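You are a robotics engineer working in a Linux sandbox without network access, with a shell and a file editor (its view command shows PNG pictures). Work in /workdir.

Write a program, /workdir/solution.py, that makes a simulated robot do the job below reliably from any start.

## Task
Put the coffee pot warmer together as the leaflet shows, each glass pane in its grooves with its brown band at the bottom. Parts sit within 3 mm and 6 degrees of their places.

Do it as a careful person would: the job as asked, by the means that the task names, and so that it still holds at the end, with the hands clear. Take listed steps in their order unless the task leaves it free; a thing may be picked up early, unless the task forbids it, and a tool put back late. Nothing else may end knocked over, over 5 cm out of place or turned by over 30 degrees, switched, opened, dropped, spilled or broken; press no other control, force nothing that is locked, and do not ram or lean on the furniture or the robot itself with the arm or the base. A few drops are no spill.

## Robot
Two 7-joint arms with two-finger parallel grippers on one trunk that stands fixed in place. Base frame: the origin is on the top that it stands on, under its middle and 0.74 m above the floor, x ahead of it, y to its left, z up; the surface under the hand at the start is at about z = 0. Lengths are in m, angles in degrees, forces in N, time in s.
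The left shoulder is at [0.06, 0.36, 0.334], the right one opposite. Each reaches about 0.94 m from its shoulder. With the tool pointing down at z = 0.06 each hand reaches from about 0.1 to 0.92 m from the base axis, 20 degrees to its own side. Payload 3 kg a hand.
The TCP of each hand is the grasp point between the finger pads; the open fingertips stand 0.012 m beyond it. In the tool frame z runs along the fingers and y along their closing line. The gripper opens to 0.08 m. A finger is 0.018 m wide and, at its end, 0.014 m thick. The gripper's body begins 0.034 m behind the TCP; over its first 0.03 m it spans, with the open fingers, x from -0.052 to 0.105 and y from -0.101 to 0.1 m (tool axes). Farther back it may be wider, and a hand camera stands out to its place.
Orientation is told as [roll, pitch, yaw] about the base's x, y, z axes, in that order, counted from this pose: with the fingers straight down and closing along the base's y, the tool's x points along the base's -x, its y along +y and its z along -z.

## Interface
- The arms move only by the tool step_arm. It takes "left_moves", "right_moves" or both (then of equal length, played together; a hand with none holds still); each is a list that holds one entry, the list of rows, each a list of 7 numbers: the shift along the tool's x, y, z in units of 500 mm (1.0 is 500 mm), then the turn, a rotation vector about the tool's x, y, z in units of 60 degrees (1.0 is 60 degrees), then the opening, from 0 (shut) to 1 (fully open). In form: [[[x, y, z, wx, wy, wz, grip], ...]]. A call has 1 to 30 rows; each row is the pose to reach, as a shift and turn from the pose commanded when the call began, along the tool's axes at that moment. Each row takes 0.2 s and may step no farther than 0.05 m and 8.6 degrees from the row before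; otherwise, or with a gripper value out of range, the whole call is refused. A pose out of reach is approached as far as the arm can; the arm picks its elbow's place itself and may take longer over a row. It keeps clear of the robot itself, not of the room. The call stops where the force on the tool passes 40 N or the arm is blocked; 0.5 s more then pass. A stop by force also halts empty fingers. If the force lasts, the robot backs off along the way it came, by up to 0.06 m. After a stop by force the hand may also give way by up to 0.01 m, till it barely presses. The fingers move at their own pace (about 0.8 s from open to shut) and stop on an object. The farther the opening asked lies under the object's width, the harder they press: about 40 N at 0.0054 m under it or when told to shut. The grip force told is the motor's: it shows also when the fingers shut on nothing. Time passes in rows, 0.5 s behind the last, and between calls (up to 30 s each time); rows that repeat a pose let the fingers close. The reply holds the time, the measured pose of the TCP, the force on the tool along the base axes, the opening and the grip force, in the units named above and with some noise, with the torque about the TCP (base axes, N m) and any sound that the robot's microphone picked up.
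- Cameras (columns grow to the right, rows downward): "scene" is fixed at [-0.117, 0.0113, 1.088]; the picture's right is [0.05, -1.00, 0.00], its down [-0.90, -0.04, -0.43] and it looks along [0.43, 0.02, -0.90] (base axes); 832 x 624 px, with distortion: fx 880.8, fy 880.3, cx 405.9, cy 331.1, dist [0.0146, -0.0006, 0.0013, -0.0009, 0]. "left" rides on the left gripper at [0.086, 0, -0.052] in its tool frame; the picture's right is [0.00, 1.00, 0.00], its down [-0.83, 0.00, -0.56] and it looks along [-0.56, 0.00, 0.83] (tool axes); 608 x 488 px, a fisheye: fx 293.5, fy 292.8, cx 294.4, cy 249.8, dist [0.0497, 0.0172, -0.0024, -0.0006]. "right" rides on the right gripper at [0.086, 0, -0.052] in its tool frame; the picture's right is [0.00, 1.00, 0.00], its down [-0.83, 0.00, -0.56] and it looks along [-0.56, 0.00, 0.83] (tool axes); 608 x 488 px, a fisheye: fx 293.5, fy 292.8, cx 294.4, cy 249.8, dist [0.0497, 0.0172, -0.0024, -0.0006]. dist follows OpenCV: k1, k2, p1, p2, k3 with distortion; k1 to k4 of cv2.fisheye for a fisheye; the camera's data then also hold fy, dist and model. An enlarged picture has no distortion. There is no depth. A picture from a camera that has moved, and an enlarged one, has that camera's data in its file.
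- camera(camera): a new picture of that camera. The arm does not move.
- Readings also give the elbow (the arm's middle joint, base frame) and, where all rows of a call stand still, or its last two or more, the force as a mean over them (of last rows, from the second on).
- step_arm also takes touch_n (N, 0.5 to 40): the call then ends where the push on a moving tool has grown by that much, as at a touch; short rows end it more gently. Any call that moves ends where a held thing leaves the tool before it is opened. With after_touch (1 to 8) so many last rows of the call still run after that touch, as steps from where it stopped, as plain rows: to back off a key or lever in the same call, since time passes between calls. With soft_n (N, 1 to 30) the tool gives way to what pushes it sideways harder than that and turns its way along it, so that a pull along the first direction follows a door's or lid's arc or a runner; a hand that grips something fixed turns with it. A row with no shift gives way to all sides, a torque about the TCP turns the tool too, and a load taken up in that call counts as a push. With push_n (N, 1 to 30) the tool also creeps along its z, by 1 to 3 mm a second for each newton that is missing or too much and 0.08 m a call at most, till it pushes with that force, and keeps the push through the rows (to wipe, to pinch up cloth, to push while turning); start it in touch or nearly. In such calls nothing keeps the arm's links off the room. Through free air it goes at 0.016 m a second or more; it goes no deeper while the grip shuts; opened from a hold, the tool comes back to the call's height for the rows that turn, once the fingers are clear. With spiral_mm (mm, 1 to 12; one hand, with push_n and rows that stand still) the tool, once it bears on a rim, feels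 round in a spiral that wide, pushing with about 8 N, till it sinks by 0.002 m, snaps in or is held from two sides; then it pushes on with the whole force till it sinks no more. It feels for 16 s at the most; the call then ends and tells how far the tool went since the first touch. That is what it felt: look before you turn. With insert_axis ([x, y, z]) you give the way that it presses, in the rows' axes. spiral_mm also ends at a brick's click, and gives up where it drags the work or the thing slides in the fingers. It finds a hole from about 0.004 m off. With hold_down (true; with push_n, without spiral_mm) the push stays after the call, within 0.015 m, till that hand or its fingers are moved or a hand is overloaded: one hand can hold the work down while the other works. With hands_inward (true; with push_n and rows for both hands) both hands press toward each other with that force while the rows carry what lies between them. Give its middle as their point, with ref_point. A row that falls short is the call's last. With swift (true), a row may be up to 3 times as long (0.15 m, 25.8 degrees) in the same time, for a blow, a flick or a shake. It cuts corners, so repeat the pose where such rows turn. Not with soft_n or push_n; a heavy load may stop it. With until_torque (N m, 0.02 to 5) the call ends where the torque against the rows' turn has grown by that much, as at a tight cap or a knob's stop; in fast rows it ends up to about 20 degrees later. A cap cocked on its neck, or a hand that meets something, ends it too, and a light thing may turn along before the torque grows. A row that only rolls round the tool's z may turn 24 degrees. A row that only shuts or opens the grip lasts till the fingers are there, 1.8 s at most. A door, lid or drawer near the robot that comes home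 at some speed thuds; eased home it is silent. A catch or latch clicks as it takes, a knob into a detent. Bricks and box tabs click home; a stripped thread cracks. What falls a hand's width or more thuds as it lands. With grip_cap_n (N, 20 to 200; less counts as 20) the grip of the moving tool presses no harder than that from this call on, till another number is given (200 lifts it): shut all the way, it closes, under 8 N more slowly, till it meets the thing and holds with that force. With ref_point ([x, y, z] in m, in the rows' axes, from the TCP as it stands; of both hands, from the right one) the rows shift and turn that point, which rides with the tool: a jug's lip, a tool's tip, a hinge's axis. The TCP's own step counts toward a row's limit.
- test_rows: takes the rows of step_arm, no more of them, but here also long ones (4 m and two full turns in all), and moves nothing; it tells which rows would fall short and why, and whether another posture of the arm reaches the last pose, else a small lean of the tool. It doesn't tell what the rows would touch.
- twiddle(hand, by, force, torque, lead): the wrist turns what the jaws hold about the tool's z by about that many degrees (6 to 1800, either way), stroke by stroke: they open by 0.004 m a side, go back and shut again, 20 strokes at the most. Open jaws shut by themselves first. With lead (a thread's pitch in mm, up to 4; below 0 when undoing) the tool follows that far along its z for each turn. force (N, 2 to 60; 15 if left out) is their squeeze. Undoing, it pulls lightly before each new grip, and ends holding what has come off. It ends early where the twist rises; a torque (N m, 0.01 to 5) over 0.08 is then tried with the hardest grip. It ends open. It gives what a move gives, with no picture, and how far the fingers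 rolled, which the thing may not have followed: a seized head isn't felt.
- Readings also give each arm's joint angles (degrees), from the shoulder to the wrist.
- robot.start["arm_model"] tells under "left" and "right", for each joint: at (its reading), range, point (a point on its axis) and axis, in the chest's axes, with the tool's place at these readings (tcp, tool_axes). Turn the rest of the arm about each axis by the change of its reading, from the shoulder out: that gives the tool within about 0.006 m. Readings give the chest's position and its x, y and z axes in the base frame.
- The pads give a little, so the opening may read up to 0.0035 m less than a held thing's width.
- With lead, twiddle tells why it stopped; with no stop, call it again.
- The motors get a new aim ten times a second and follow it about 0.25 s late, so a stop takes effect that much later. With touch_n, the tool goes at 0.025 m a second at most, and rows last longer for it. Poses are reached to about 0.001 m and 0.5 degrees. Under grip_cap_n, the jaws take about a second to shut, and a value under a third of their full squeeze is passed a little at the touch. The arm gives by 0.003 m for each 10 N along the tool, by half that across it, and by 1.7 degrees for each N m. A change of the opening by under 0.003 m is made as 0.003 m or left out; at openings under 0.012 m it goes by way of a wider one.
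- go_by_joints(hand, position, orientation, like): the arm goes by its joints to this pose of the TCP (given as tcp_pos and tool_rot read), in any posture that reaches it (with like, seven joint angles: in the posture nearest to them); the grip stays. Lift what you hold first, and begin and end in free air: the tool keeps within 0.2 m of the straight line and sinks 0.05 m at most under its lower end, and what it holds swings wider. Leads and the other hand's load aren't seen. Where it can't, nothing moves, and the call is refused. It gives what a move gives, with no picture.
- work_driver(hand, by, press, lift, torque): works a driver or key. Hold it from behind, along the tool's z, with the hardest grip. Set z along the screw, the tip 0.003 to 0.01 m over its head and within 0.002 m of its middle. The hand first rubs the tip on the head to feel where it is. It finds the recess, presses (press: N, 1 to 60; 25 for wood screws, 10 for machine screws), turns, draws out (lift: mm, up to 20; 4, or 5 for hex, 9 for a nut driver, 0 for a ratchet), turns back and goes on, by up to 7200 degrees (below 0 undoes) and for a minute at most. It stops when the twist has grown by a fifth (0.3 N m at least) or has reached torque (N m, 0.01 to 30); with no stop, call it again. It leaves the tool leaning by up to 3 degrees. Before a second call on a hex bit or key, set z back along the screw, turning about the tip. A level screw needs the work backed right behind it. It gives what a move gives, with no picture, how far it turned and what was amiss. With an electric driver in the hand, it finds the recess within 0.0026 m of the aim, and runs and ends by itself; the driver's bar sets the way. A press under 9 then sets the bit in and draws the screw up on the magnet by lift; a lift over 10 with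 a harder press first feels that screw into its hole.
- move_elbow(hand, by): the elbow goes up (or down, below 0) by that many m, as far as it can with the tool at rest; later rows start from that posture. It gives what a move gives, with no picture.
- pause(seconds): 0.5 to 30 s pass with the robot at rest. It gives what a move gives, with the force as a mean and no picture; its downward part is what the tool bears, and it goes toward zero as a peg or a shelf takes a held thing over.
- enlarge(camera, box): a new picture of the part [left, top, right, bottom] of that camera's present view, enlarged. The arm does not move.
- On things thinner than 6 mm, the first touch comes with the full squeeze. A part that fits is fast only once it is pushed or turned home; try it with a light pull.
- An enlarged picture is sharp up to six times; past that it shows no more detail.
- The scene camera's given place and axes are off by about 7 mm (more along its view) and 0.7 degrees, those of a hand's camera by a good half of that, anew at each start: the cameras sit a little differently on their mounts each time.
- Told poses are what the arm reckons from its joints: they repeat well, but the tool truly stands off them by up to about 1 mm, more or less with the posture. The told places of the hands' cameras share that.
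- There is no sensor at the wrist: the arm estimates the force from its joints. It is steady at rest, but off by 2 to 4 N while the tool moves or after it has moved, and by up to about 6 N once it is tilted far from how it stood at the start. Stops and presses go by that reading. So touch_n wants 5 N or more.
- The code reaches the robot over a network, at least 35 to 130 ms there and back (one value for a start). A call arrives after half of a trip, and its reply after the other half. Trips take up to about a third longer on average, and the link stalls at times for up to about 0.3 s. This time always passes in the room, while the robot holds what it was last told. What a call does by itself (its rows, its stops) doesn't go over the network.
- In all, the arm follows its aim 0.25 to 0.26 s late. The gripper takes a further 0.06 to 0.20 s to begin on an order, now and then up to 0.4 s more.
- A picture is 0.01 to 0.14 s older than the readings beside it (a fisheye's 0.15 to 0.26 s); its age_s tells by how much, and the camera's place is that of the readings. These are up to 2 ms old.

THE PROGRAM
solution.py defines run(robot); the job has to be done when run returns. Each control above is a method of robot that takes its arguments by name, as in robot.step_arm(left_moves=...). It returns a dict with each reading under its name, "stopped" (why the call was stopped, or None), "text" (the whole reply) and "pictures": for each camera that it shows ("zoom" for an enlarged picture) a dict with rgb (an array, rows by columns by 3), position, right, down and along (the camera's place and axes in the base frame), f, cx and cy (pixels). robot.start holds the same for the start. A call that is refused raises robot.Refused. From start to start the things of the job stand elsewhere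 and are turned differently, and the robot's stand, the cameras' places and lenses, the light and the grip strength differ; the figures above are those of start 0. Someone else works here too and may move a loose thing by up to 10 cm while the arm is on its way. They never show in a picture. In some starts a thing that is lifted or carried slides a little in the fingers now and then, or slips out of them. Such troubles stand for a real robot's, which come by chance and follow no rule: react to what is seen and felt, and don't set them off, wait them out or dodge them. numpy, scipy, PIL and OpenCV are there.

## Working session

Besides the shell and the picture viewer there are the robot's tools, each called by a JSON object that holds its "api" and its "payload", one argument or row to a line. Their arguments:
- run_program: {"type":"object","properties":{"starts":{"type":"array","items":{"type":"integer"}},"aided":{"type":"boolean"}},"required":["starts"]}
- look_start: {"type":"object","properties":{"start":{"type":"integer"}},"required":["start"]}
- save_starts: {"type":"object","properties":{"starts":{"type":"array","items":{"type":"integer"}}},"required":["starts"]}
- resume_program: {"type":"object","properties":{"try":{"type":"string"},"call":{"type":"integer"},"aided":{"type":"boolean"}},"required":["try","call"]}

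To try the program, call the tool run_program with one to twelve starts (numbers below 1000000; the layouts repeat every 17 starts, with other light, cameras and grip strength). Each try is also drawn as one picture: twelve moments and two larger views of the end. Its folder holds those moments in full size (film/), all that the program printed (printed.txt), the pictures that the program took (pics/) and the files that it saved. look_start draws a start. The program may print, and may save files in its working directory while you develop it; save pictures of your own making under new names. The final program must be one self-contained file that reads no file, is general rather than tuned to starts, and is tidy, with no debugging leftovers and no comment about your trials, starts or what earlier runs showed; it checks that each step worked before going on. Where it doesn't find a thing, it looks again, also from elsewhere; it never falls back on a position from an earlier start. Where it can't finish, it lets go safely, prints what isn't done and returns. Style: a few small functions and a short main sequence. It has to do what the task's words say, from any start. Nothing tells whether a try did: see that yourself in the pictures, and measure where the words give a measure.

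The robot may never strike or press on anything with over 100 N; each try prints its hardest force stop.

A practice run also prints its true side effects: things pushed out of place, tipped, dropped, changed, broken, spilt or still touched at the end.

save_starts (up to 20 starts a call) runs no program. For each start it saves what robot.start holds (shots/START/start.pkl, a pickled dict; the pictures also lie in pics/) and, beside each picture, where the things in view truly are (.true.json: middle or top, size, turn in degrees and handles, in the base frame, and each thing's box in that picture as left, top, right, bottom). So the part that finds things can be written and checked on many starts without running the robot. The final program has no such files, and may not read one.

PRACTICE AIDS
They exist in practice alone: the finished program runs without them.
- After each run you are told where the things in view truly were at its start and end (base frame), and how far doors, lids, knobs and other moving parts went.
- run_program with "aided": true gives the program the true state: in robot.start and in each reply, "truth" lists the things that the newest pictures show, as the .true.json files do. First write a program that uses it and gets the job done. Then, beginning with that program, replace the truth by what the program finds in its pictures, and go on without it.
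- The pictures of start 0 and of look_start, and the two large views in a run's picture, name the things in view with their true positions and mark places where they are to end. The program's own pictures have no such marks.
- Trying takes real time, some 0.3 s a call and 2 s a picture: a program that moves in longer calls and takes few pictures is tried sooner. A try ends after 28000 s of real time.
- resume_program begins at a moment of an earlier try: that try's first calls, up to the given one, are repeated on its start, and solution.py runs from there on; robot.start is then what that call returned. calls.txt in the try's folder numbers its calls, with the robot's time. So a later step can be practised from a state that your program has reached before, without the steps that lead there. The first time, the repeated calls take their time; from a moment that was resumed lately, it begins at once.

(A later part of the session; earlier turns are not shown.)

View /workdir/tmp/m8.png

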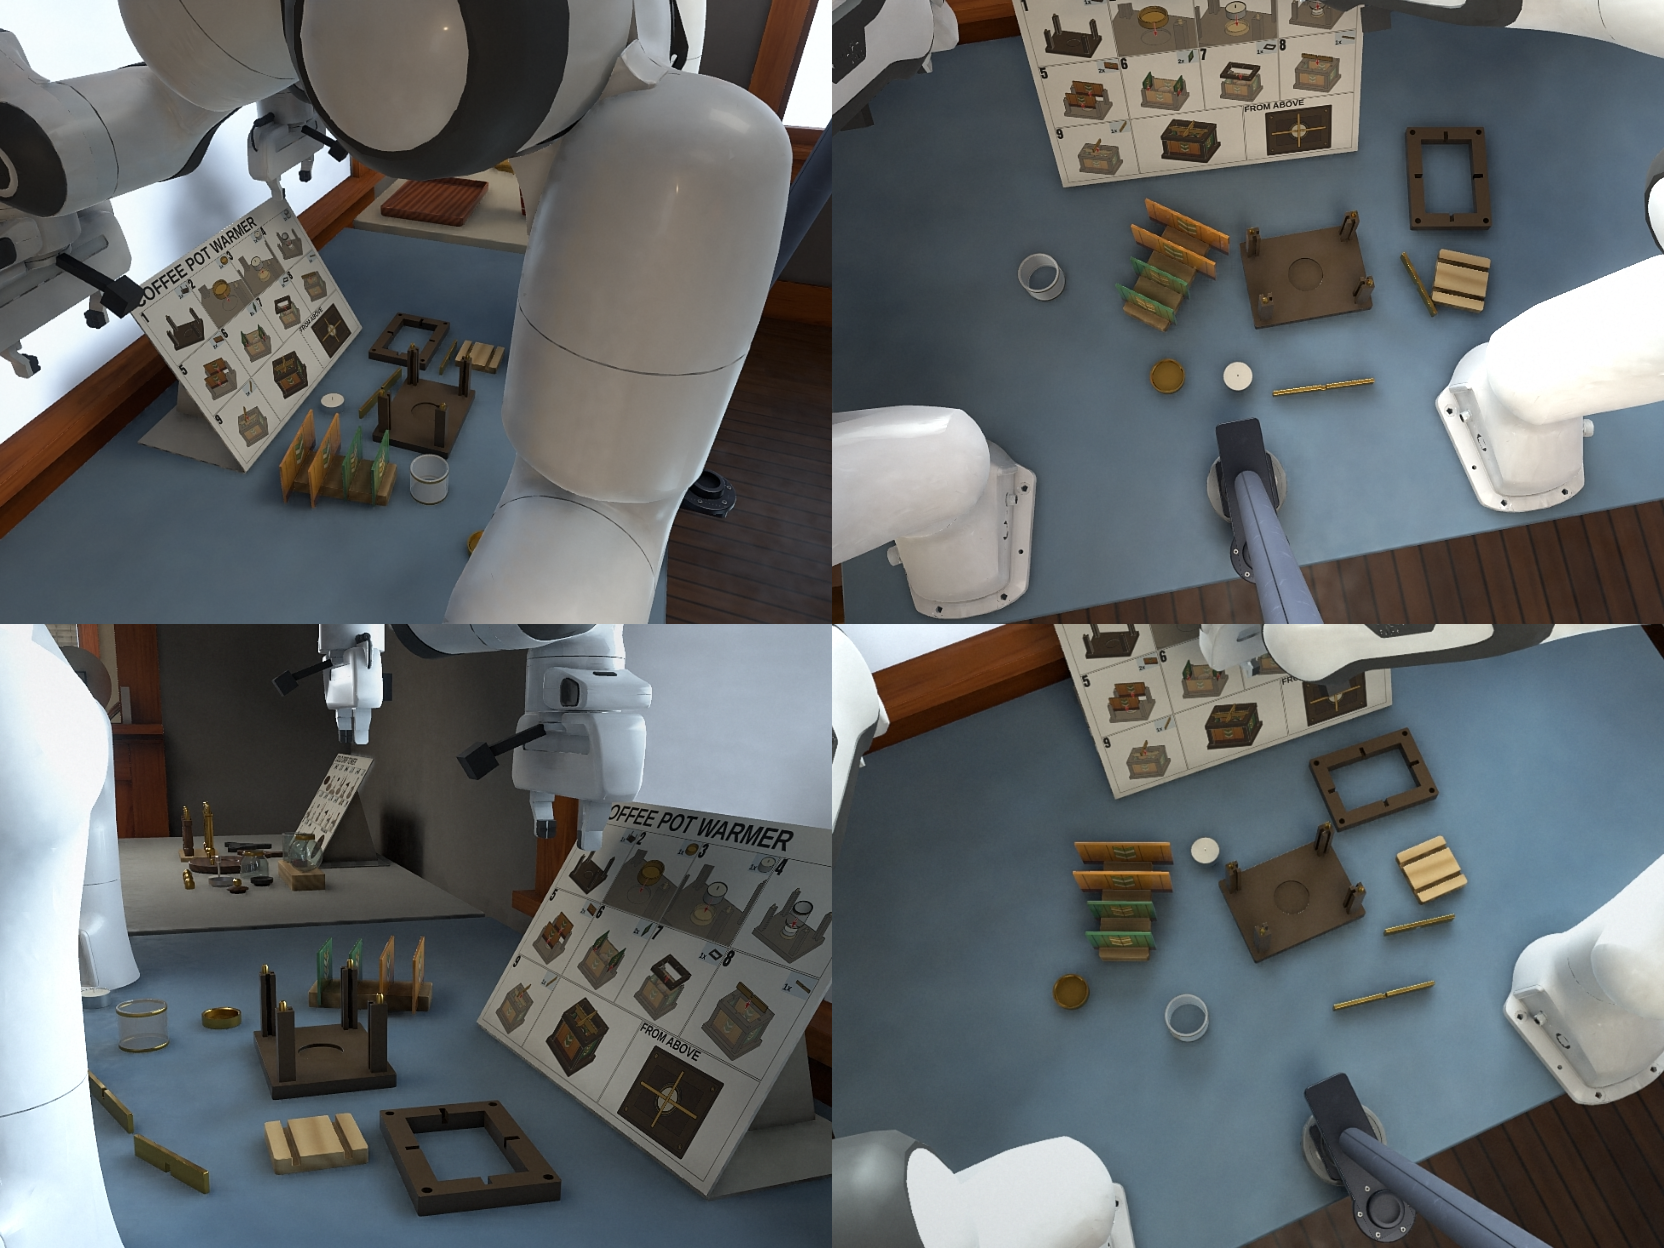

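View /workdir/tmp/m12.png

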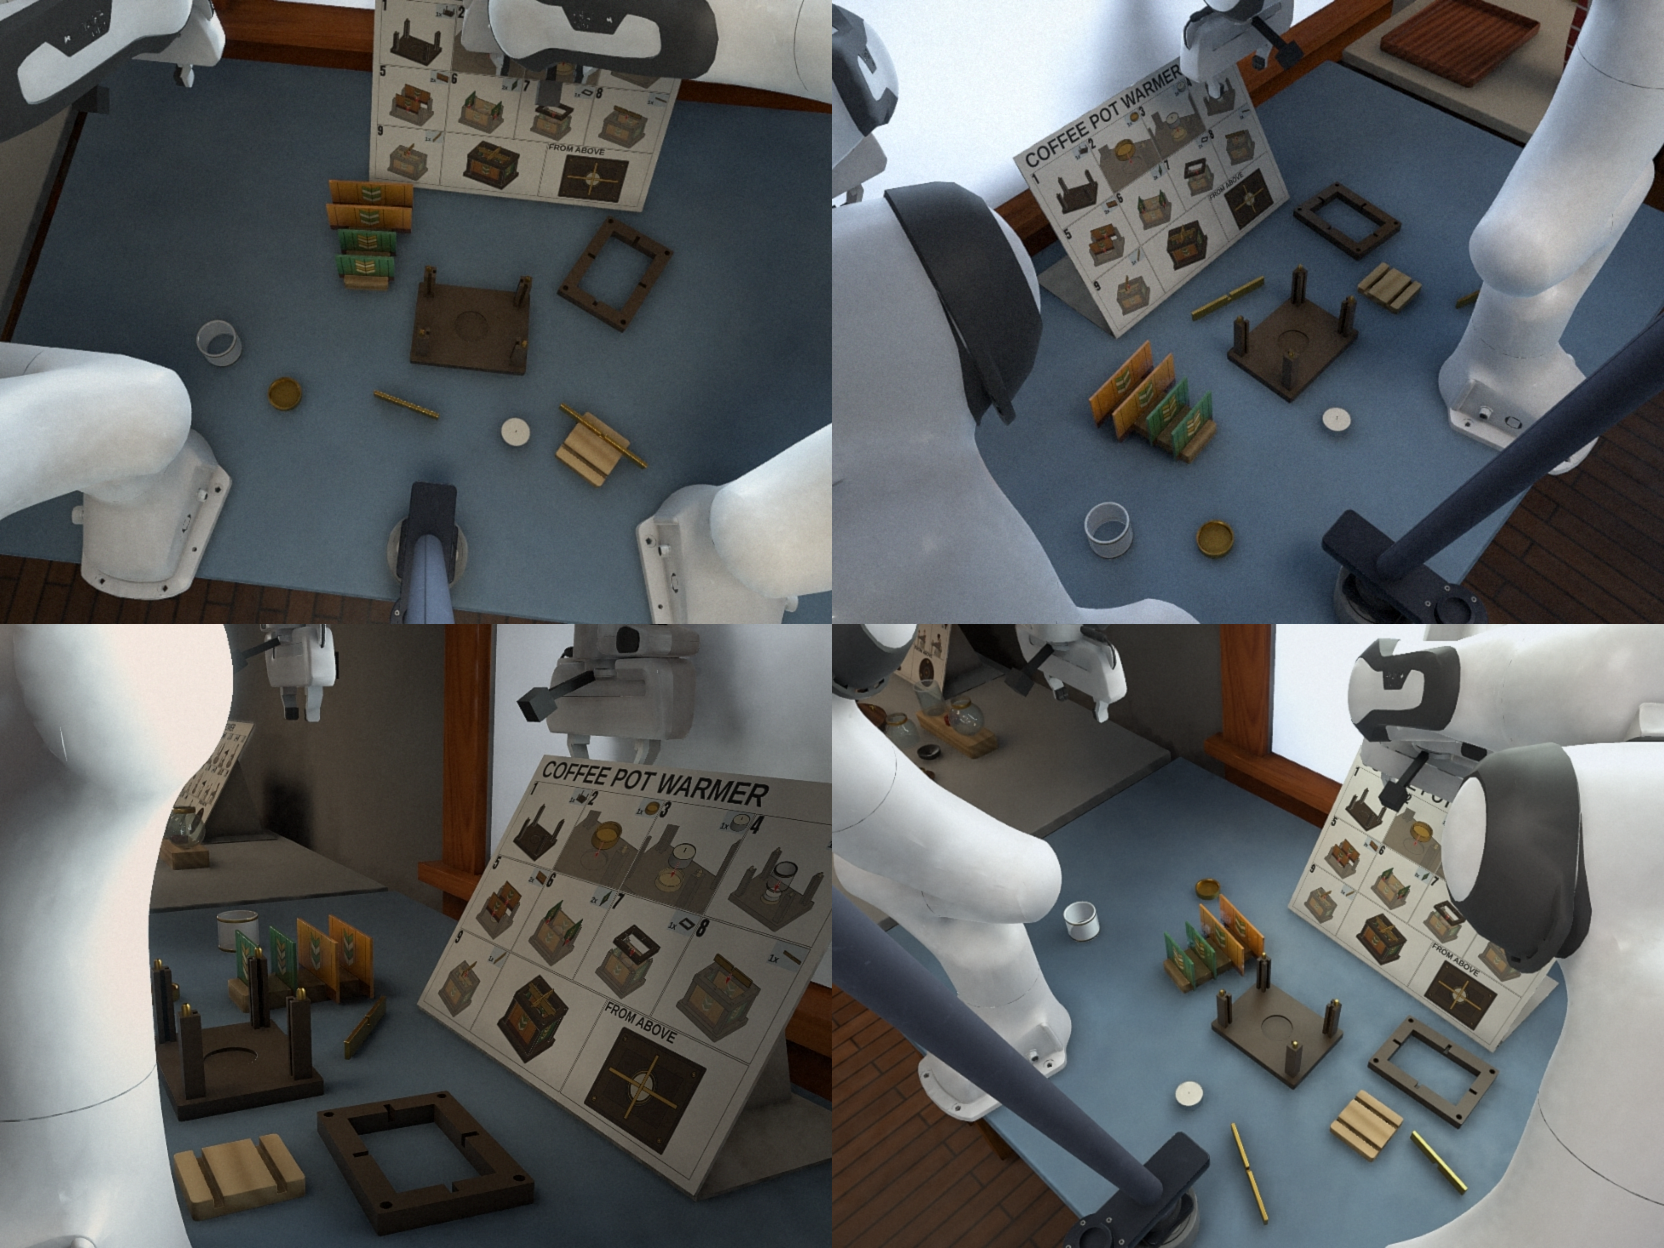

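```bash
cd /workdir; cat > tmp/layouts.py <<'E'
import json,pickle,numpy as np,cv2
def things(s):
    out=[]
    for c in ('scene','left','right'):
        for x in json.load(open(f'shots/{s}/pics/000_{c}.true.json'))['things']:
            if not any(x['name']==o['name'] and x['centre']==o['centre'] for o in out): out.append(x)
    return out
if __name__=='__main__':
    W=400
    sheet=np.full((W*4,W*5*1,3),255,np.uint8)
    for s in range(17):
        im=np.full((W,W,3),255,np.uint8)
        P=lambda p:(int(W/2-p[1]*W/1.1),int(W-20-p[0]*W/1.1))
        T=things(s)
        d=pickle.load(open(f'shots/{s}/start.pkl','rb'))
        for x in T:
            c=np.array(x['centre'][:2]);a=np.radians(x['yaw']);u=np.array([np.cos(a),np.sin(a)]);v=np.array([-u[1],u[0]])
            col={'cup':(0,160,220),'tealight':(128,128,128),'chimney':(255,0,0),'frame':(0,0,120),'bar':(0,0,255)}.get(x['name'].split()[-1],(0,120,0))
            if x['name'].split()[-1] in('cup','tealight','chimney'): cv2.circle(im,P(c),int(x['size'][0]/2*W/1.1),col,2)
            else: cv2.polylines(im,[np.array([P(c+i*u*x['size'][0]/2+j*v*x['size'][1]/2) for i,j in((1,1),(1,-1),(-1,-1),(-1,1))])],True,col,1)
        for y in(.36,-.36): cv2.circle(im,P((.06,y)),int(.08*W/1.1),(0,0,0),1)
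        cv2.circle(im,P((0,0)),10,(0,0,0),1)
        for h in('left','right'): cv2.drawMarker(im,P(d[h+'_tcp_pos']),(255,0,255))
        cv2.putText(im,f'{s} n={len(T)}',(5,20),0,.6,(0,0,0));cv2.rectangle(im,(0,0),(W-1,W-1),(0,0,0))
        sheet[s//5*W:(s//5+1)*W,s%5*W:(s%5+1)*W]=im
        print(s,[(x['name'].split()[-1],x['centre'][:2],x['yaw']) for x in T if 'base' in x['name'] or 'stand' in x['name']],{tuple(x['size']) for x in T}-{tuple(x['size']) for x in things(0)},[x['name'] for x in T if x['name'] not in [y['name'] for y in things(0)]],[x['tilt'] for x in T if x['tilt']])
    cv2.imwrite('tmp/layouts.png',sheet)
E
python3 tmp/layouts.py
```

```text
0 [('base', [0.315, -0.03], -90.0), ('stand', [0.339, 0.131], -83.0), ('stand', [0.275, -0.22], -90.0)] set() [] []
1 [('stand', [0.36, 0.176], -72.0), ('base', [0.315, -0.03], -90.0), ('stand', [0.275, -0.22], -90.0)] set() [] []
2 [('base', [0.315, -0.03], -90.0), ('stand', [0.397, 0.171], -78.0), ('stand', [0.275, -0.22], -90.0)] set() [] []
3 [('stand', [0.403, 0.106], -77.0), ('base', [0.315, -0.08], -90.0), ('stand', [0.275, -0.27], -90.0)] set() [] []
4 [('base', [0.315, -0.13], -90.0), ('stand', [0.275, -0.32], -90.0), ('stand', [0.356, 0.054], -72.0)] set() [] []
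5 [('base', [0.315, -0.03], -90.0), ('stand', [0.441, 0.145], -91.0), ('stand', [0.275, -0.22], -90.0)] set() [] []
6 [('stand', [0.287, 0.262], -108.0), ('base', [0.315, 0.07], -90.0)] set() [] []
7 [('stand', [0.415, 0.275], -99.0), ('base', [0.315, 0.07], -90.0)] set() [] []
8 [('stand', [0.385, 0.045], -83.0), ('base', [0.315, -0.13], -90.0)] set() [] []
9 [('base', [0.265, -0.13], -90.0), ('stand', [0.22, -0.337], -113.0), ('stand', [0.301, 0.052], -126.0)] set() [] []
10 [('base', [0.315, -0.03], -90.0), ('stand', [0.417, 0.164], -112.0), ('stand', [0.275, -0.22], -90.0)] set() [] []
11 [('base', [0.315, -0.08], -90.0), ('stand', [0.275, -0.27], -90.0), ('stand', [0.397, 0.124], -114.0)] set() [] []
12 [('stand', [0.436, 0.132], -87.0), ('base', [0.315, -0.03], -90.0)] set() [] []
13 [('base', [0.315, -0.23], -90.0), ('stand', [0.275, -0.42], -90.0)] set() [] []
14 [('stand', [0.338, 0.097], -88.0)] set() [] []
15 [('base', [0.315, 0.07], -90.0), ('stand', [0.356, 0.242], -103.0), ('stand', [0.275, -0.12], -90.0)] set() [] []
16 [('base', [0.315, 0.02], -90.0), ('stand', [0.369, 0.223], -110.0)] set() [] []
```

View /workdir/tmp/layouts.png

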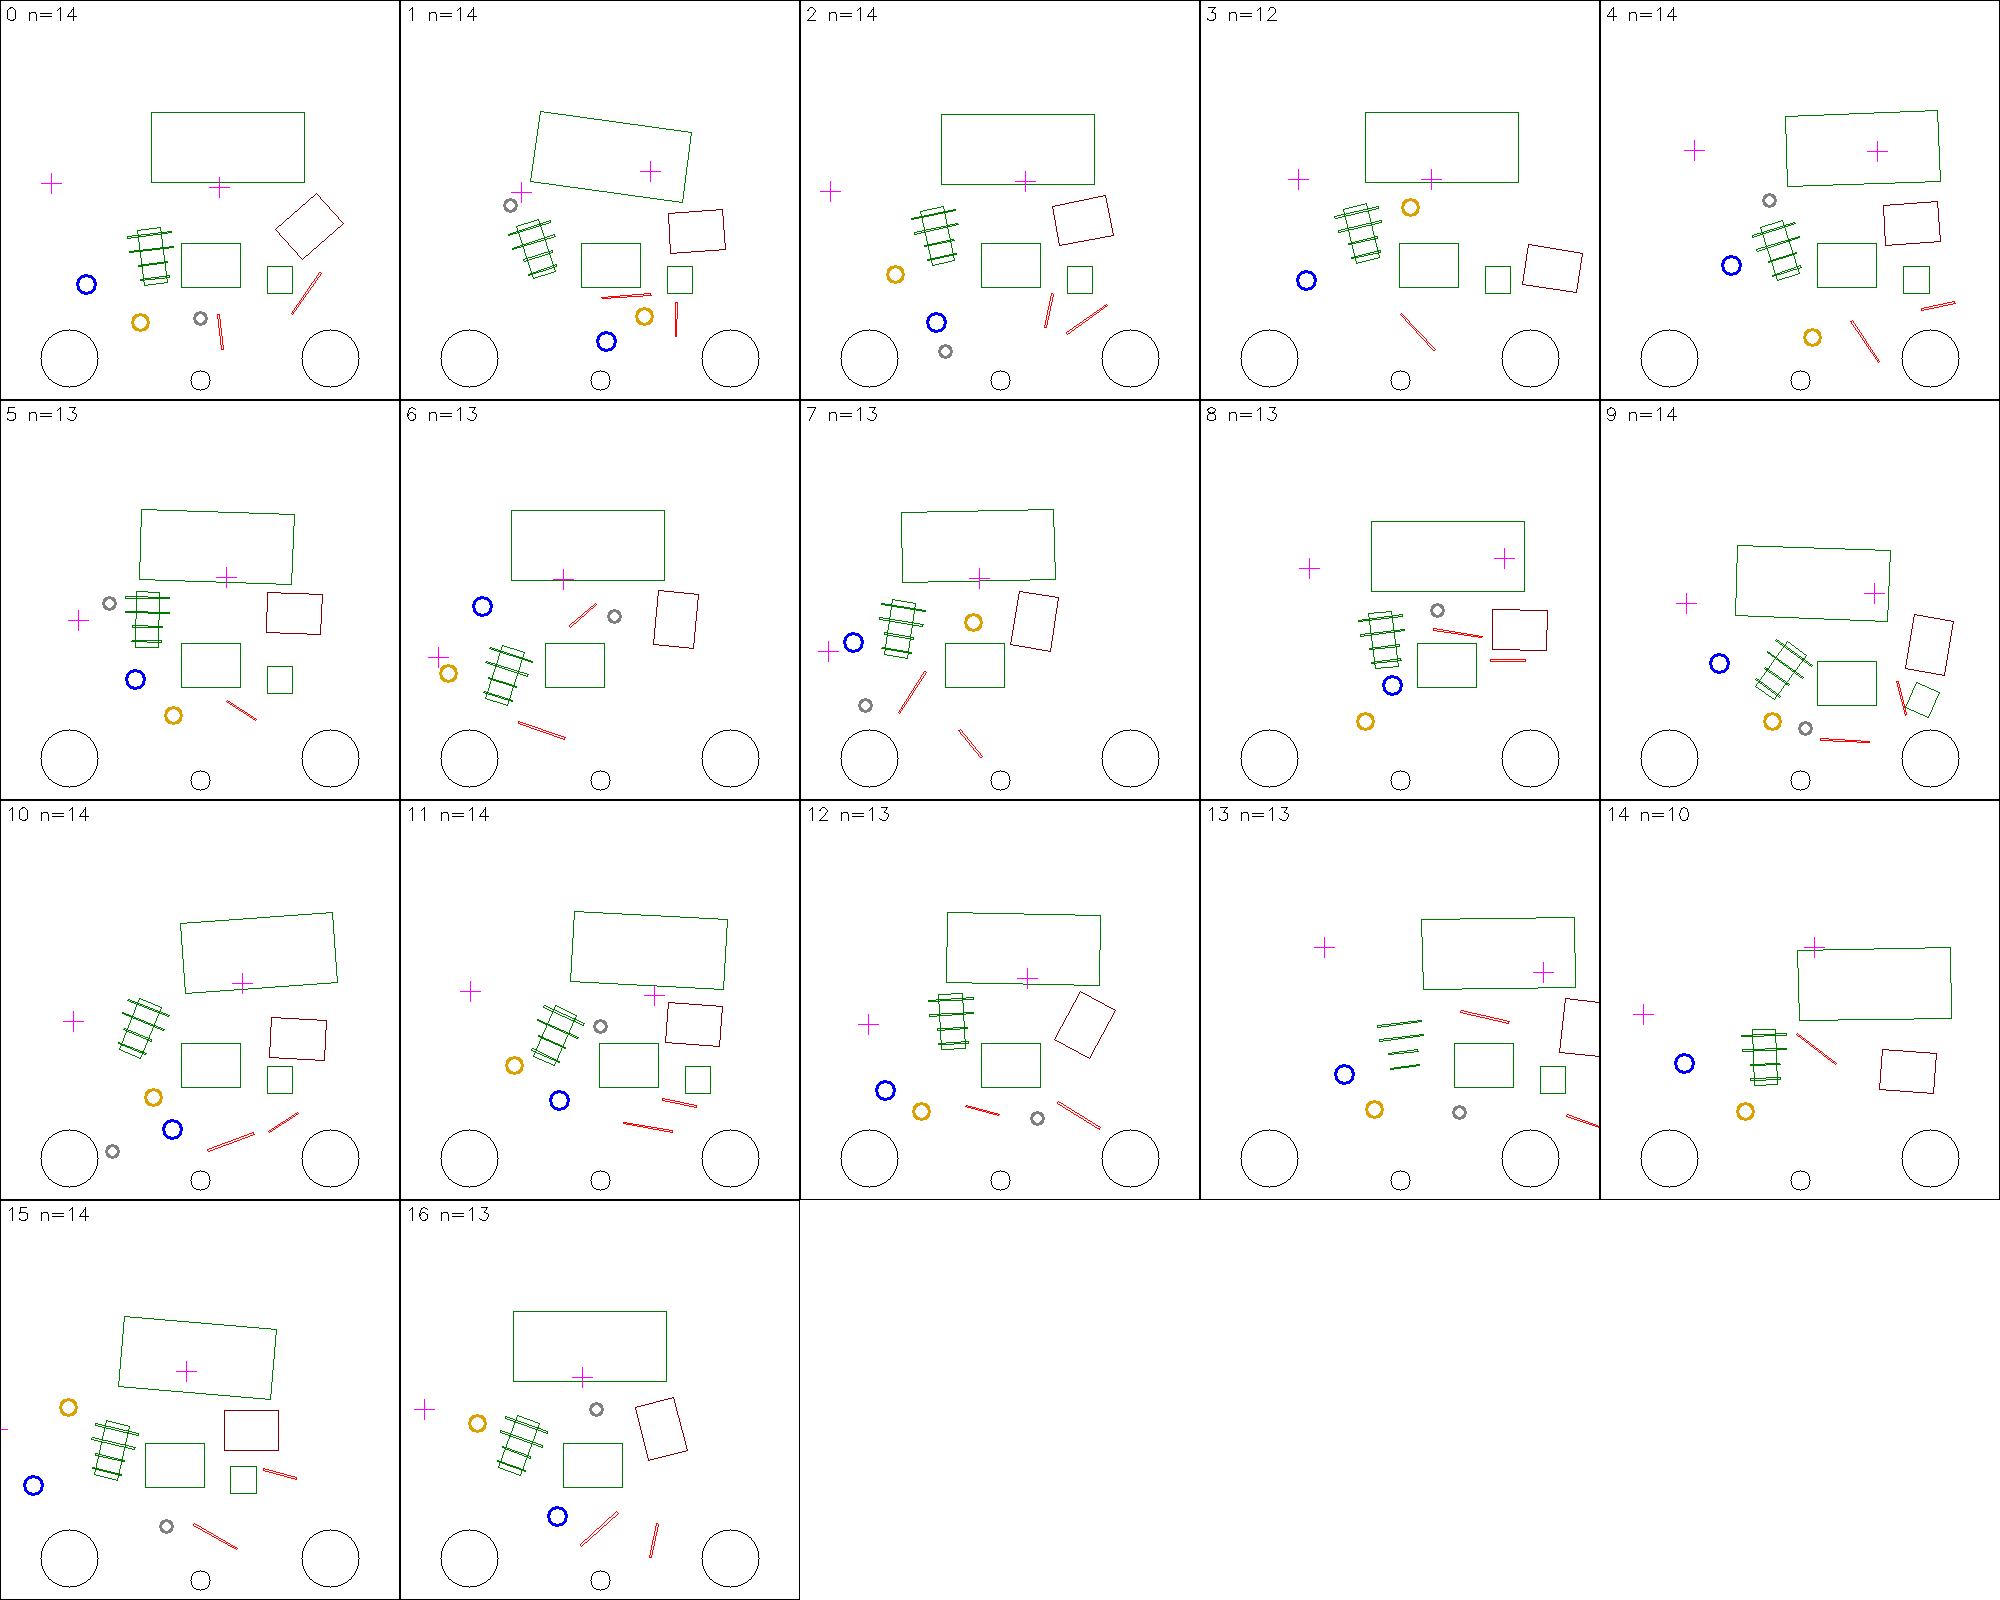

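```bash
cd /workdir; mkdir -p dev; cat > dev/xlib.py <<'E'
import numpy as np, cv2, pickle, time
from scipy.spatial.transform import Rotation as Rot
R0=np.diag([-1.,1,-1])
def rot(r=0,p=0,y=0): return Rot.from_euler('xyz',[r,p,y],degrees=True).as_matrix()@R0
class X:
    def __init__(s,robot):
        s.r=robot; s.last=dict(robot.start); s.grip={'left':1.,'right':1.}; s.n=0
    def upd(s,o):
        s.last.update(o); return o
    def pose(s,h): return np.array(s.last[h+'_tcp_pos']),rot(*s.last[h+'_tool_rot'])
    def move(s,h,p,R=None,grip=None,step=.04,astep=7,**kw):
        p0,Ra=s.pose(h); R=Ra if R is None else R
        if grip is not None: s.grip[h]=grip
        d=Ra.T@(np.array(p)-p0); w=Rot.from_matrix(Ra.T@R).as_rotvec(degrees=True)
        n=int(max(1,np.ceil(np.linalg.norm(d)/step),np.ceil(np.linalg.norm(w)/astep)))
        m=min(n,30)
        rows=[[*(d*k/n/.5),*(w*k/n/60),s.grip[h]] for k in range(1,m+1)]
        o=s.upd(s.r.step_arm(**{h+'_moves':[[[float(v) for v in r] for r in rows]]},**kw))
        if n>30 and not o['stopped']: return s.move(h,p,R,None,step,astep,**kw)
        return o
    def keep(s,name,pic,extra=None):
        cv2.imwrite(name+'.png',pic['rgb'][...,::-1])
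        pickle.dump({'pic':pic,'last':{k:v for k,v in s.last.items() if k not in('pictures',)}},open(name+'.pkl','wb'))
    def cam(s,h,name):
        o=s.upd(s.r.camera(camera=h)); s.keep(name,o['pictures'][h]); return o['pictures'][h]
    def zoom(s,h,box,name):
        o=s.upd(s.r.enlarge(camera=h,box=[int(v) for v in box])); s.keep(name,o['pictures']['zoom']); return o['pictures']['zoom']
def project(pic,P):
    P=np.atleast_2d(P)-pic['position']; x,y,z=P@pic['right'],P@pic['down'],P@pic['along']
    if pic.get('model')=='fisheye':
        r=np.hypot(x,y)+1e-12; t=np.arctan2(r,z); k=pic['dist']; td=t*(1+k[0]*t**2+k[1]*t**4+k[2]*t**6+k[3]*t**8); x,y=x*td/r,y*td/r
    else: x,y=x/z,y/z
    return np.c_[pic['cx']+pic['f']*x,pic['cy']+pic.get('fy',pic['f'])*y]
CAM=np.array([.086,0,-.052]); LOOK=np.array([-.5625,0,.8268])
def viewpose(target,dist,pitch,yaw):
    R=rot(0,pitch,yaw); return np.array(target)-R@LOOK*dist-R@CAM,R
E
cat dev/xlib.py > solution.py; cat >> solution.py <<'E'
def run(robot):
    x=X(robot)
    T={t['name']:t for t in robot.start['truth']}
    print(robot.start['truth'][0])
    o=x.move('right',[.42,-.076,.3],rot(0,-10,0)); print(o['text']); print(o.keys()); print(list(o['pictures'].keys()))
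    p=x.cam('right','leaf')
    print(x.last['text'])
    L=T['leaflet']['centre']
    uv=project(p,[[.545,-.076-.21,0],[.545,-.076+.21,0],[.7,-.076-.21,.265],[.7,-.076+.21,.265]]); print(uv)
    l,t,r,b=uv[:,0].min(),uv[:,1].min(),uv[:,0].max(),uv[:,1].max()
    for i in range(2):
        for j in range(2):
            z=x.zoom('right',[l+(r-l)*i/2-5,t+(b-t)*j/2-5,l+(r-l)*(i+1)/2+5,t+(b-t)*(j+1)/2+5],f'leaf{i}{j}')
    print(x.last['text'], {k:(v if k!='rgb' else v.shape) for k,v in z.items()})
    def look(h,name,c,d,pitch,yaw,half):
        p,R=viewpose(c,d,pitch,yaw); o=x.move(h,p,R); print(name,p,o['stopped'],o[h+'_tcp_pos'],o[h+'_tool_rot'],o['time'])
        pic=x.cam(h,name); u,v=project(pic,c)[0]; r=half/d*293
        x.zoom(h,[u-r,v-r*.8,u+r,v+r*.8],name+'_z')
    c=np.array(T['bronze warmer base']['centre'])
    look('right','base_top',c,.25,34,0,.11)
    look('right','base_obl',c,.25,0,0,.11)
    look('right','post',c+[.047,-.067,.035],.17,20,-45,.03)
    look('right','post_top',c+[.047,-.067,.035],.17,34,0,.03)
    look('right','frame_top',T['bronze crown frame']['centre'],.22,34,0,.1)
    look('right','frame_obl',T['bronze crown frame']['centre'],.22,0,0,.1)
    look('right','longbar',T['long brass grate bar']['centre'],.24,-5,55,.08)
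    x.move('right',[.35,-.3,.3],rot())
    look('left','panes',T['beech pane stand']['centre'],.28,-15,0,.1)
    look('left','panes_top',T['beech pane stand']['centre'],.28,34,0,.1)
    look('left','chimney',T['short glass chimney']['centre'],.2,0,-70,.05)
    look('left','cup',T['brass candle cup']['centre'],.18,0,-70,.04)
    look('left','tealight',T['white tealight']['centre'],.18,0,-70,.04)
    look('left','shortbar',T['short brass grate bar']['centre'],.2,-5,-84,.06)
E
```

```text
(no output)
```

{"api": "run_program", "payload": {
  "starts": [0],
  "aided": true
}}

```text
start 0: the program crashed; ended at 32 s after 46 calls; force stops 0; side effects: none; picture: runs/002_start0/film.png
truly, at the start (base frame, m): brass candle cup middle [0.158, 0.165, 0.006], turned -113.0 degrees; white tealight middle [0.169, -0.002, 0.008], turned 174.0 degrees; short glass chimney middle [0.263, 0.312, 0.023], turned -156.0 degrees; short green glass pane middle [0.28, 0.124, 0.04], turned -83.0 degrees; short green glass pane middle [0.319, 0.129, 0.04], turned -83.0 degrees; long orange glass pane middle [0.359, 0.133, 0.04], turned -83.0 degrees; long orange glass pane middle [0.399, 0.138, 0.04], turned -83.0 degrees; bronze crown frame middle [0.422, -0.301, 0.008], turned -48.0 degrees; long brass grate bar middle [0.238, -0.292, 0.009], turned -35.0 degrees; short brass grate bar middle [0.132, -0.056, 0.009], turned -174.0 degrees; leaflet middle [0.64, -0.076, 0.133], turned -90.0 degrees; bronze warmer base middle [0.315, -0.03, 0.047], turned -90.0 degrees; beech pane stand middle [0.339, 0.131, 0.01], turned -83.0 degrees; beech bar stand middle [0.275, -0.22, 0.007], turned -90.0 degrees
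truly, at the end (base frame, m): brass candle cup middle [0.158, 0.165, 0.006], turned -113.0 degrees; white tealight middle [0.169, -0.002, 0.008], turned 174.0 degrees; short glass chimney middle [0.263, 0.312, 0.023], turned -156.0 degrees; short green glass pane middle [0.28, 0.124, 0.04], turned -83.0 degrees; short green glass pane middle [0.319, 0.129, 0.04], turned -83.0 degrees; long orange glass pane middle [0.359, 0.133, 0.04], turned -83.0 degrees; long orange glass pane middle [0.399, 0.138, 0.04], turned -83.0 degrees; bronze crown frame middle [0.422, -0.301, 0.008], turned -48.0 degrees; long brass grate bar middle [0.238, -0.292, 0.009], turned -35.0 degrees; short brass grate bar middle [0.132, -0.056, 0.009], turned -174.0 degrees; beech pane stand middle [0.339, 0.131, 0.01], turned -83.0 degrees; beech bar stand middle [0.275, -0.22, 0.007], turned -90.0 degrees; bronze warmer base middle [0.315, -0.03, 0.047], turned -90.0 degrees; leaflet middle [0.64, -0.076, 0.133], turned -90.0 degrees
0.0027, 1.    , 0.0011]), 'down': array([ 0.7182, -0.0028,  0.6958]), 'along': array([ 0.6958, -0.0011, -0.7182]), 'f': 842.1, 'cx': 13.8, 'cy': -82.8, 'age_s': 0.221, 'rgb': (608, 608, 3)}
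base_top [ 0.35622096 -0.03        0.20579802] None [0.3563, -0.0299, 0.2065] [0.0, 34.2, 0.4] 3.9
base_obl [ 0.260375 -0.03      0.2017  ] None [0.26, -0.0303, 0.2005] [0.0, -0.1, -0.1] 5.8
post [ 0.37702135 -0.11202135  0.16850736] None [0.3775, -0.1122, 0.1695] [-0.2, 19.9, -45.2] 8.0
post_top [ 0.4035404  -0.097       0.16079848] None [0.4028, -0.0968, 0.1605] [-0.2, 33.9, 0.1] 10.2
frame_top [ 0.46334075 -0.301       0.1367982 ] None [0.4631, -0.3013, 0.1362] [0.3, 34.1, 0.1] 12.4
frame_obl [ 0.38425  -0.301     0.137896] None [0.3846, -0.301, 0.138] [-0.2, -0.1, -0.3] 14.2
longbar [ 0.2026815  -0.34244005  0.15060415] None [0.3246, -0.3147, 0.1417] [0.5, -1.8, 18.2] 18.0
panes [0.22347725 0.131      0.16488199] None [0.284, 0.1829, 0.1906] [0.3, -12.3, 0.1] 23.0
panes_top [0.38010118 0.131      0.19879785] None [0.3794, 0.1305, 0.199] [0.2, 34.4, -0.2] 25.6
chimney [0.25393647 0.33690185 0.13636   ] None [0.2818, 0.2908, 0.1484] [-3.6, 6.5, -55.1] 28.4
cup [0.15278419 0.17933031 0.102824  ] None [0.2817, 0.2905, 0.1483] [-3.7, 6.6, -55.0] 29.4
tealight [0.16378419 0.01233031 0.104824  ] None [0.2817, 0.2906, 0.1483] [-3.7, 6.6, -55.0] 30.4
shortbar [ 0.1282078  -0.01991961  0.119619  ] None [0.2817, 0.2906, 0.1483] [-3.7, 6.6, -55.0] 31.4
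Traceback (most recent call last):
  File "solution.py", line 69, in run
    look('left','shortbar',T['short brass grate bar']['centre'],.2,-5,-84,.06)
    ~~~~^^^^^^^^^^^^^^^^^^^^^^^^^^^^^^^^^^^^^^^^^^^^^^^^^^^^^^^^^^^^^^^^^^^^^^
  File "solution.py", line 54, in look
    x.zoom(h,[u-r,v-r*.8,u+r,v+r*.8],name+'_z')
    ~~~~~~^^^^^^^^^^^^^^^^^^^^^^^^^^^^^^^^^^^^^
  File "solution.py", line 27, in zoom
    o=s.upd(s.r.enlarge(camera=h,box=[int(v) for v in box])); s.keep(name,o['pictures']['zoom']); return o['pictures']['zoom']
            ~~~~~~~~~~~^^^^^^^^^^^^^^^^^^^^^^^^^^^^^^^^^^^^
Refused: -21 is not a number from 0 to 608
```

```bash
cd /workdir/runs/002_start0; ls . pics film | tr '\n' ' '; head -c 6000 printed.txt; cat calls.txt | cut -c1-200 | tail -28
```

```text
.: base_obl.pkl base_obl.png base_obl_z.pkl base_obl_z.png base_top.pkl base_top.png base_top_z.pkl base_top_z.png calls.txt chimney.pkl chimney.png chimney_z.pkl chimney_z.png cup.pkl cup.png cup_z.pkl cup_z.png film film.png frame_obl.pkl frame_obl.png frame_obl_z.pkl frame_obl_z.png frame_top.pkl frame_top.png frame_top_z.pkl frame_top_z.png leaf.pkl leaf.png leaf00.pkl leaf00.png leaf01.pkl leaf01.png leaf10.pkl leaf10.png leaf11.pkl leaf11.png longbar.pkl longbar.png longbar_z.pkl longbar_z.png panes.pkl panes.png panes_top.pkl panes_top.png panes_top_z.pkl panes_top_z.png panes_z.pkl panes_z.png pics post.pkl post.png post_top.pkl post_top.png post_top_z.pkl post_top_z.png post_z.pkl post_z.png printed.txt shortbar.pkl shortbar.png solution.py tealight.pkl tealight.png tealight_z.pkl tealight_z.png  film: 00_0s.png 01_6s.png 02_6s.png 03_12s.png 04_12s.png 05_18s.png 06_18s.png 07_23s.png 08_23s.png 09_28s.png 10_28s.png 11_32s.png  pics: 000_left.json 000_left.png 000_right.json 000_right.png 000_scene.json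 000_scene.png 002_right.json 002_right.png 003_zoom.json 003_zoom.png 004_zoom.json 004_zoom.png 005_zoom.json 005_zoom.png 006_zoom.json 006_zoom.png 008_right.json 008_right.png 009_zoom.json 009_zoom.png 012_right.json 012_right.png 013_zoom.json 013_zoom.png 015_right.json 015_right.png 016_zoom.json 016_zoom.png 018_right.json 018_right.png 019_zoom.json 019_zoom.png 022_right.json 022_right.png 023_zoom.json 023_zoom.png 025_right.json 025_right.png 026_zoom.json 026_zoom.png 029_right.json 029_right.png 030_zoom.json 030_zoom.png 034_left.json 034_left.png 035_zoom.json 035_zoom.png 037_left.json 037_left.png 038_zoom.json 038_zoom.png 041_left.json 041_left.png 042_zoom.json 042_zoom.png 044_left.json 044_left.png 045_zoom.json 045_zoom.png 047_left.json 047_left.png 048_zoom.json 048_zoom.png 050_left.json 050_left.png {'name': 'brass candle cup', 'centre': [0.158, 0.165, 0.006], 'size': [0.046, 0.046, 0.012], 'yaw': -113.0, 'tilt': 0, 'foot_top_z': [0.0, 0.013]}
time: 1.2
left_tcp_pos: [0.5395, 0.4086, 0.3011]
left_tool_rot: [0.0, 0.0, -0.1]
left_contact_force: [-0.1, 0.0, -0.1]
left_torque: [-0.12, 0.03, 0.08]
left_gripper_width: 0.08
left_grasp_force: 0.1
left_joint angles: [-5.9, -9.2, 0.1, 133.9, 0.0, 55.3, -5.9]
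left_elbow: [0.091, 0.3631, 0.6591]
right_tcp_pos: [0.4199, -0.0762, 0.2996]
right_tool_rot: [0.2, -10.1, -0.3]
right_contact_force: [-0.4, 0.0, -0.6]
right_torque: [0.04, 0.01, -0.03]
right_gripper_width: 0.08
right_grasp_force: 0.0
right_joint angles: [30.7, -17.0, 9.1, 144.3, -5.3, 44.7, 43.3]
right_elbow: [0.0408, -0.356, 0.6598]
right joints allow a turn about the tool's z of: [80.0, -290.0]
chest position: [-0.0001, 0.0, 0.334]
chest axes: [[1.0, -0.0001, 0.0], [0.0001, 1.0, 0.0], [0.0, 0.0, 1.0]]
dict_keys(['stopped', 'text', 'time', 'left_tcp_pos', 'left_tool_rot', 'left_contact_force', 'left_torque', 'left_gripper_width', 'left_grasp_force', 'left_joint angles', 'left_elbow', 'right_tcp_pos', 'right_tool_rot', 'right_contact_force', 'right_torque', 'right_gripper_width', 'right_grasp_force', 'right_joint angles', 'right_elbow', "right joints allow a turn about the tool's z of", 'chest position', 'chest axes', 'truth', 'pictures'])
[]
taken
[[149.75779673 198.11146067]
 [438.91602978 197.08156208]
 [132.80141663 419.87021378]
 [457.38203481 418.81432989]]
2.87 times; it has an f, cx and cy of its own {'position': array([ 0.3255, -0.0759,  0.3349]), 'right': array([0.0027, 1.    , 0.0011]), 'down': array([ 0.7182, -0.0028,  0.6958]), 'along': array([ 0.6958, -0.0011, -0.7182]), 'f': 842.1, 'cx': 13.8, 'cy': -82.8, 'age_s': 0.221, 'rgb': (608, 608, 3)}
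base_top [ 0.35622096 -0.03        0.20579802] None [0.3563, -0.0299, 0.2065] [0.0, 34.2, 0.4] 3.9
base_obl [ 0.260375 -0.03      0.2017  ] None [0.26, -0.0303, 0.2005] [0.0, -0.1, -0.1] 5.8
post [ 0.37702135 -0.11202135  0.16850736] None [0.3775, -0.1122, 0.1695] [-0.2, 19.9, -45.2] 8.0
post_top [ 0.4035404  -0.097       0.16079848] None [0.4028, -0.0968, 0.1605] [-0.2, 33.9, 0.1] 10.2
frame_top [ 0.46334075 -0.301       0.1367982 ] None [0.4631, -0.3013, 0.1362] [0.3, 34.1, 0.1] 12.4
frame_obl [ 0.38425  -0.301     0.137896] None [0.3846, -0.301, 0.138] [-0.2, -0.1, -0.3] 14.2
longbar [ 0.2026815  -0.34244005  0.15060415] None [0.3246, -0.3147, 0.1417] [0.5, -1.8, 18.2] 18.0
panes [0.22347725 0.131      0.16488199] None [0.284, 0.1829, 0.1906] [0.3, -12.3, 0.1] 23.0
panes_top [0.38010118 0.131      0.19879785] None [0.3794, 0.1305, 0.199] [0.2, 34.4, -0.2] 25.6
chimney [0.25393647 0.33690185 0.13636   ] None [0.2818, 0.2908, 0.1484] [-3.6, 6.5, -55.1] 28.4
cup [0.15278419 0.17933031 0.102824  ] None [0.2817, 0.2905, 0.1483] [-3.7, 6.6, -55.0] 29.4
tealight [0.16378419 0.01233031 0.104824  ] None [0.2817, 0.2906, 0.1483] [-3.7, 6.6, -55.0] 30.4
shortbar [ 0.1282078  -0.01991961  0.119619  ] None [0.2817, 0.2906, 0.1483] [-3.7, 6.6, -55.0] 31.4
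Traceback (most recent call last):
  File "solution.py", line 69, in run
    look('left','shortbar',T['short brass grate bar']['centre'],.2,-5,-84,.06)
    ~~~~^^^^^^^^^^^^^^^^^^^^^^^^^^^^^^^^^^^^^^^^^^^^^^^^^^^^^^^^^^^^^^^^^^^^^^
  File "solution.py", line 54, in look
    x.zoom(h,[u-r,v-r*.8,u+r,v+r*.8],name+'_z')
    ~~~~~~^^^^^^^^^^^^^^^^^^^^^^^^^^^^^^^^^^^^^
  File "solution.py", line 27, in zoom
    o=s.upd(s.r.enlarge(camera=h,box=[int(v) for v in box])); s.keep(name,o['pictures']['zoom']); return o['pictures']['zoom']
            ~~~~~~~~~~~^^^^^^^^^^^^^^^^^^^^^^^^^^^^^^^^^^^^
Refused: -21 is not a number from 0 to 608
18 10.4 s enlarge
19 12.4 s step_arm
20 12.5 s camera
21 12.6 s enlarge
22 14.2 s step_arm
23 14.3 s camera
24 14.4 s enlarge
25 18.0 s step_arm
26 18.0 s camera
27 18.1 s enlarge
28 19.8 s step_arm
29 23.0 s step_arm
30 23.1 s camera
31 23.2 s enlarge
32 25.6 s step_arm
33 25.7 s camera
34 25.8 s enlarge
35 28.4 s step_arm
36 28.5 s camera
37 28.6 s enlarge
38 29.4 s step_arm
39 29.5 s camera
40 29.6 s enlarge
41 30.4 s step_arm
42 30.5 s camera
43 30.6 s enlarge
44 31.4 s step_arm
45 31.5 s camera
```

```bash
cd /workdir; cat > dev/sheet.py <<'E'
import sys,cv2,numpy as np
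def sheet(out,files,cols=2,size=None,gain=False):
    ims=[cv2.imread(f) if isinstance(f,str) else f for f in files]
    if size: ims=[cv2.resize(i,(size,int(i.shape[0]*size/i.shape[1])),interpolation=cv2.INTER_AREA if size<i.shape[1] else cv2.INTER_CUBIC) for i in ims]
    H=max(i.shape[0] for i in ims);W=max(i.shape[1] for i in ims)
    S=np.zeros((H*((len(ims)+cols-1)//cols),W*cols,3),np.uint8)
    for k,i in enumerate(ims): S[k//cols*H:k//cols*H+i.shape[0],k%cols*W:k%cols*W+i.shape[1]]=i
    cv2.imwrite(out,S)
if __name__=='__main__': sheet(sys.argv[1],sys.argv[3:],int(sys.argv[2]))
E
cd runs/002_start0; python3 -c "
import sys;sys.path.append('../../dev')
from sheet import *
r=lambda f:cv2.imread(f)[::-1,::-1]
sheet('../../tmp/a.png',[r('leaf11.png')[150:],r('leaf01.png')[150:],r('leaf10.png')[150:],r('leaf00.png')[150:]] if 0 else [r('leaf11.png'),r('leaf01.png'),r('leaf10.png'),r('leaf00.png')])
sheet('../../tmp/b.png',[f+'_z.png' for f in 'base_top base_obl post post_top frame_top frame_obl longbar panes panes_top'.split()],3)
"
```

```text
(no output)
```

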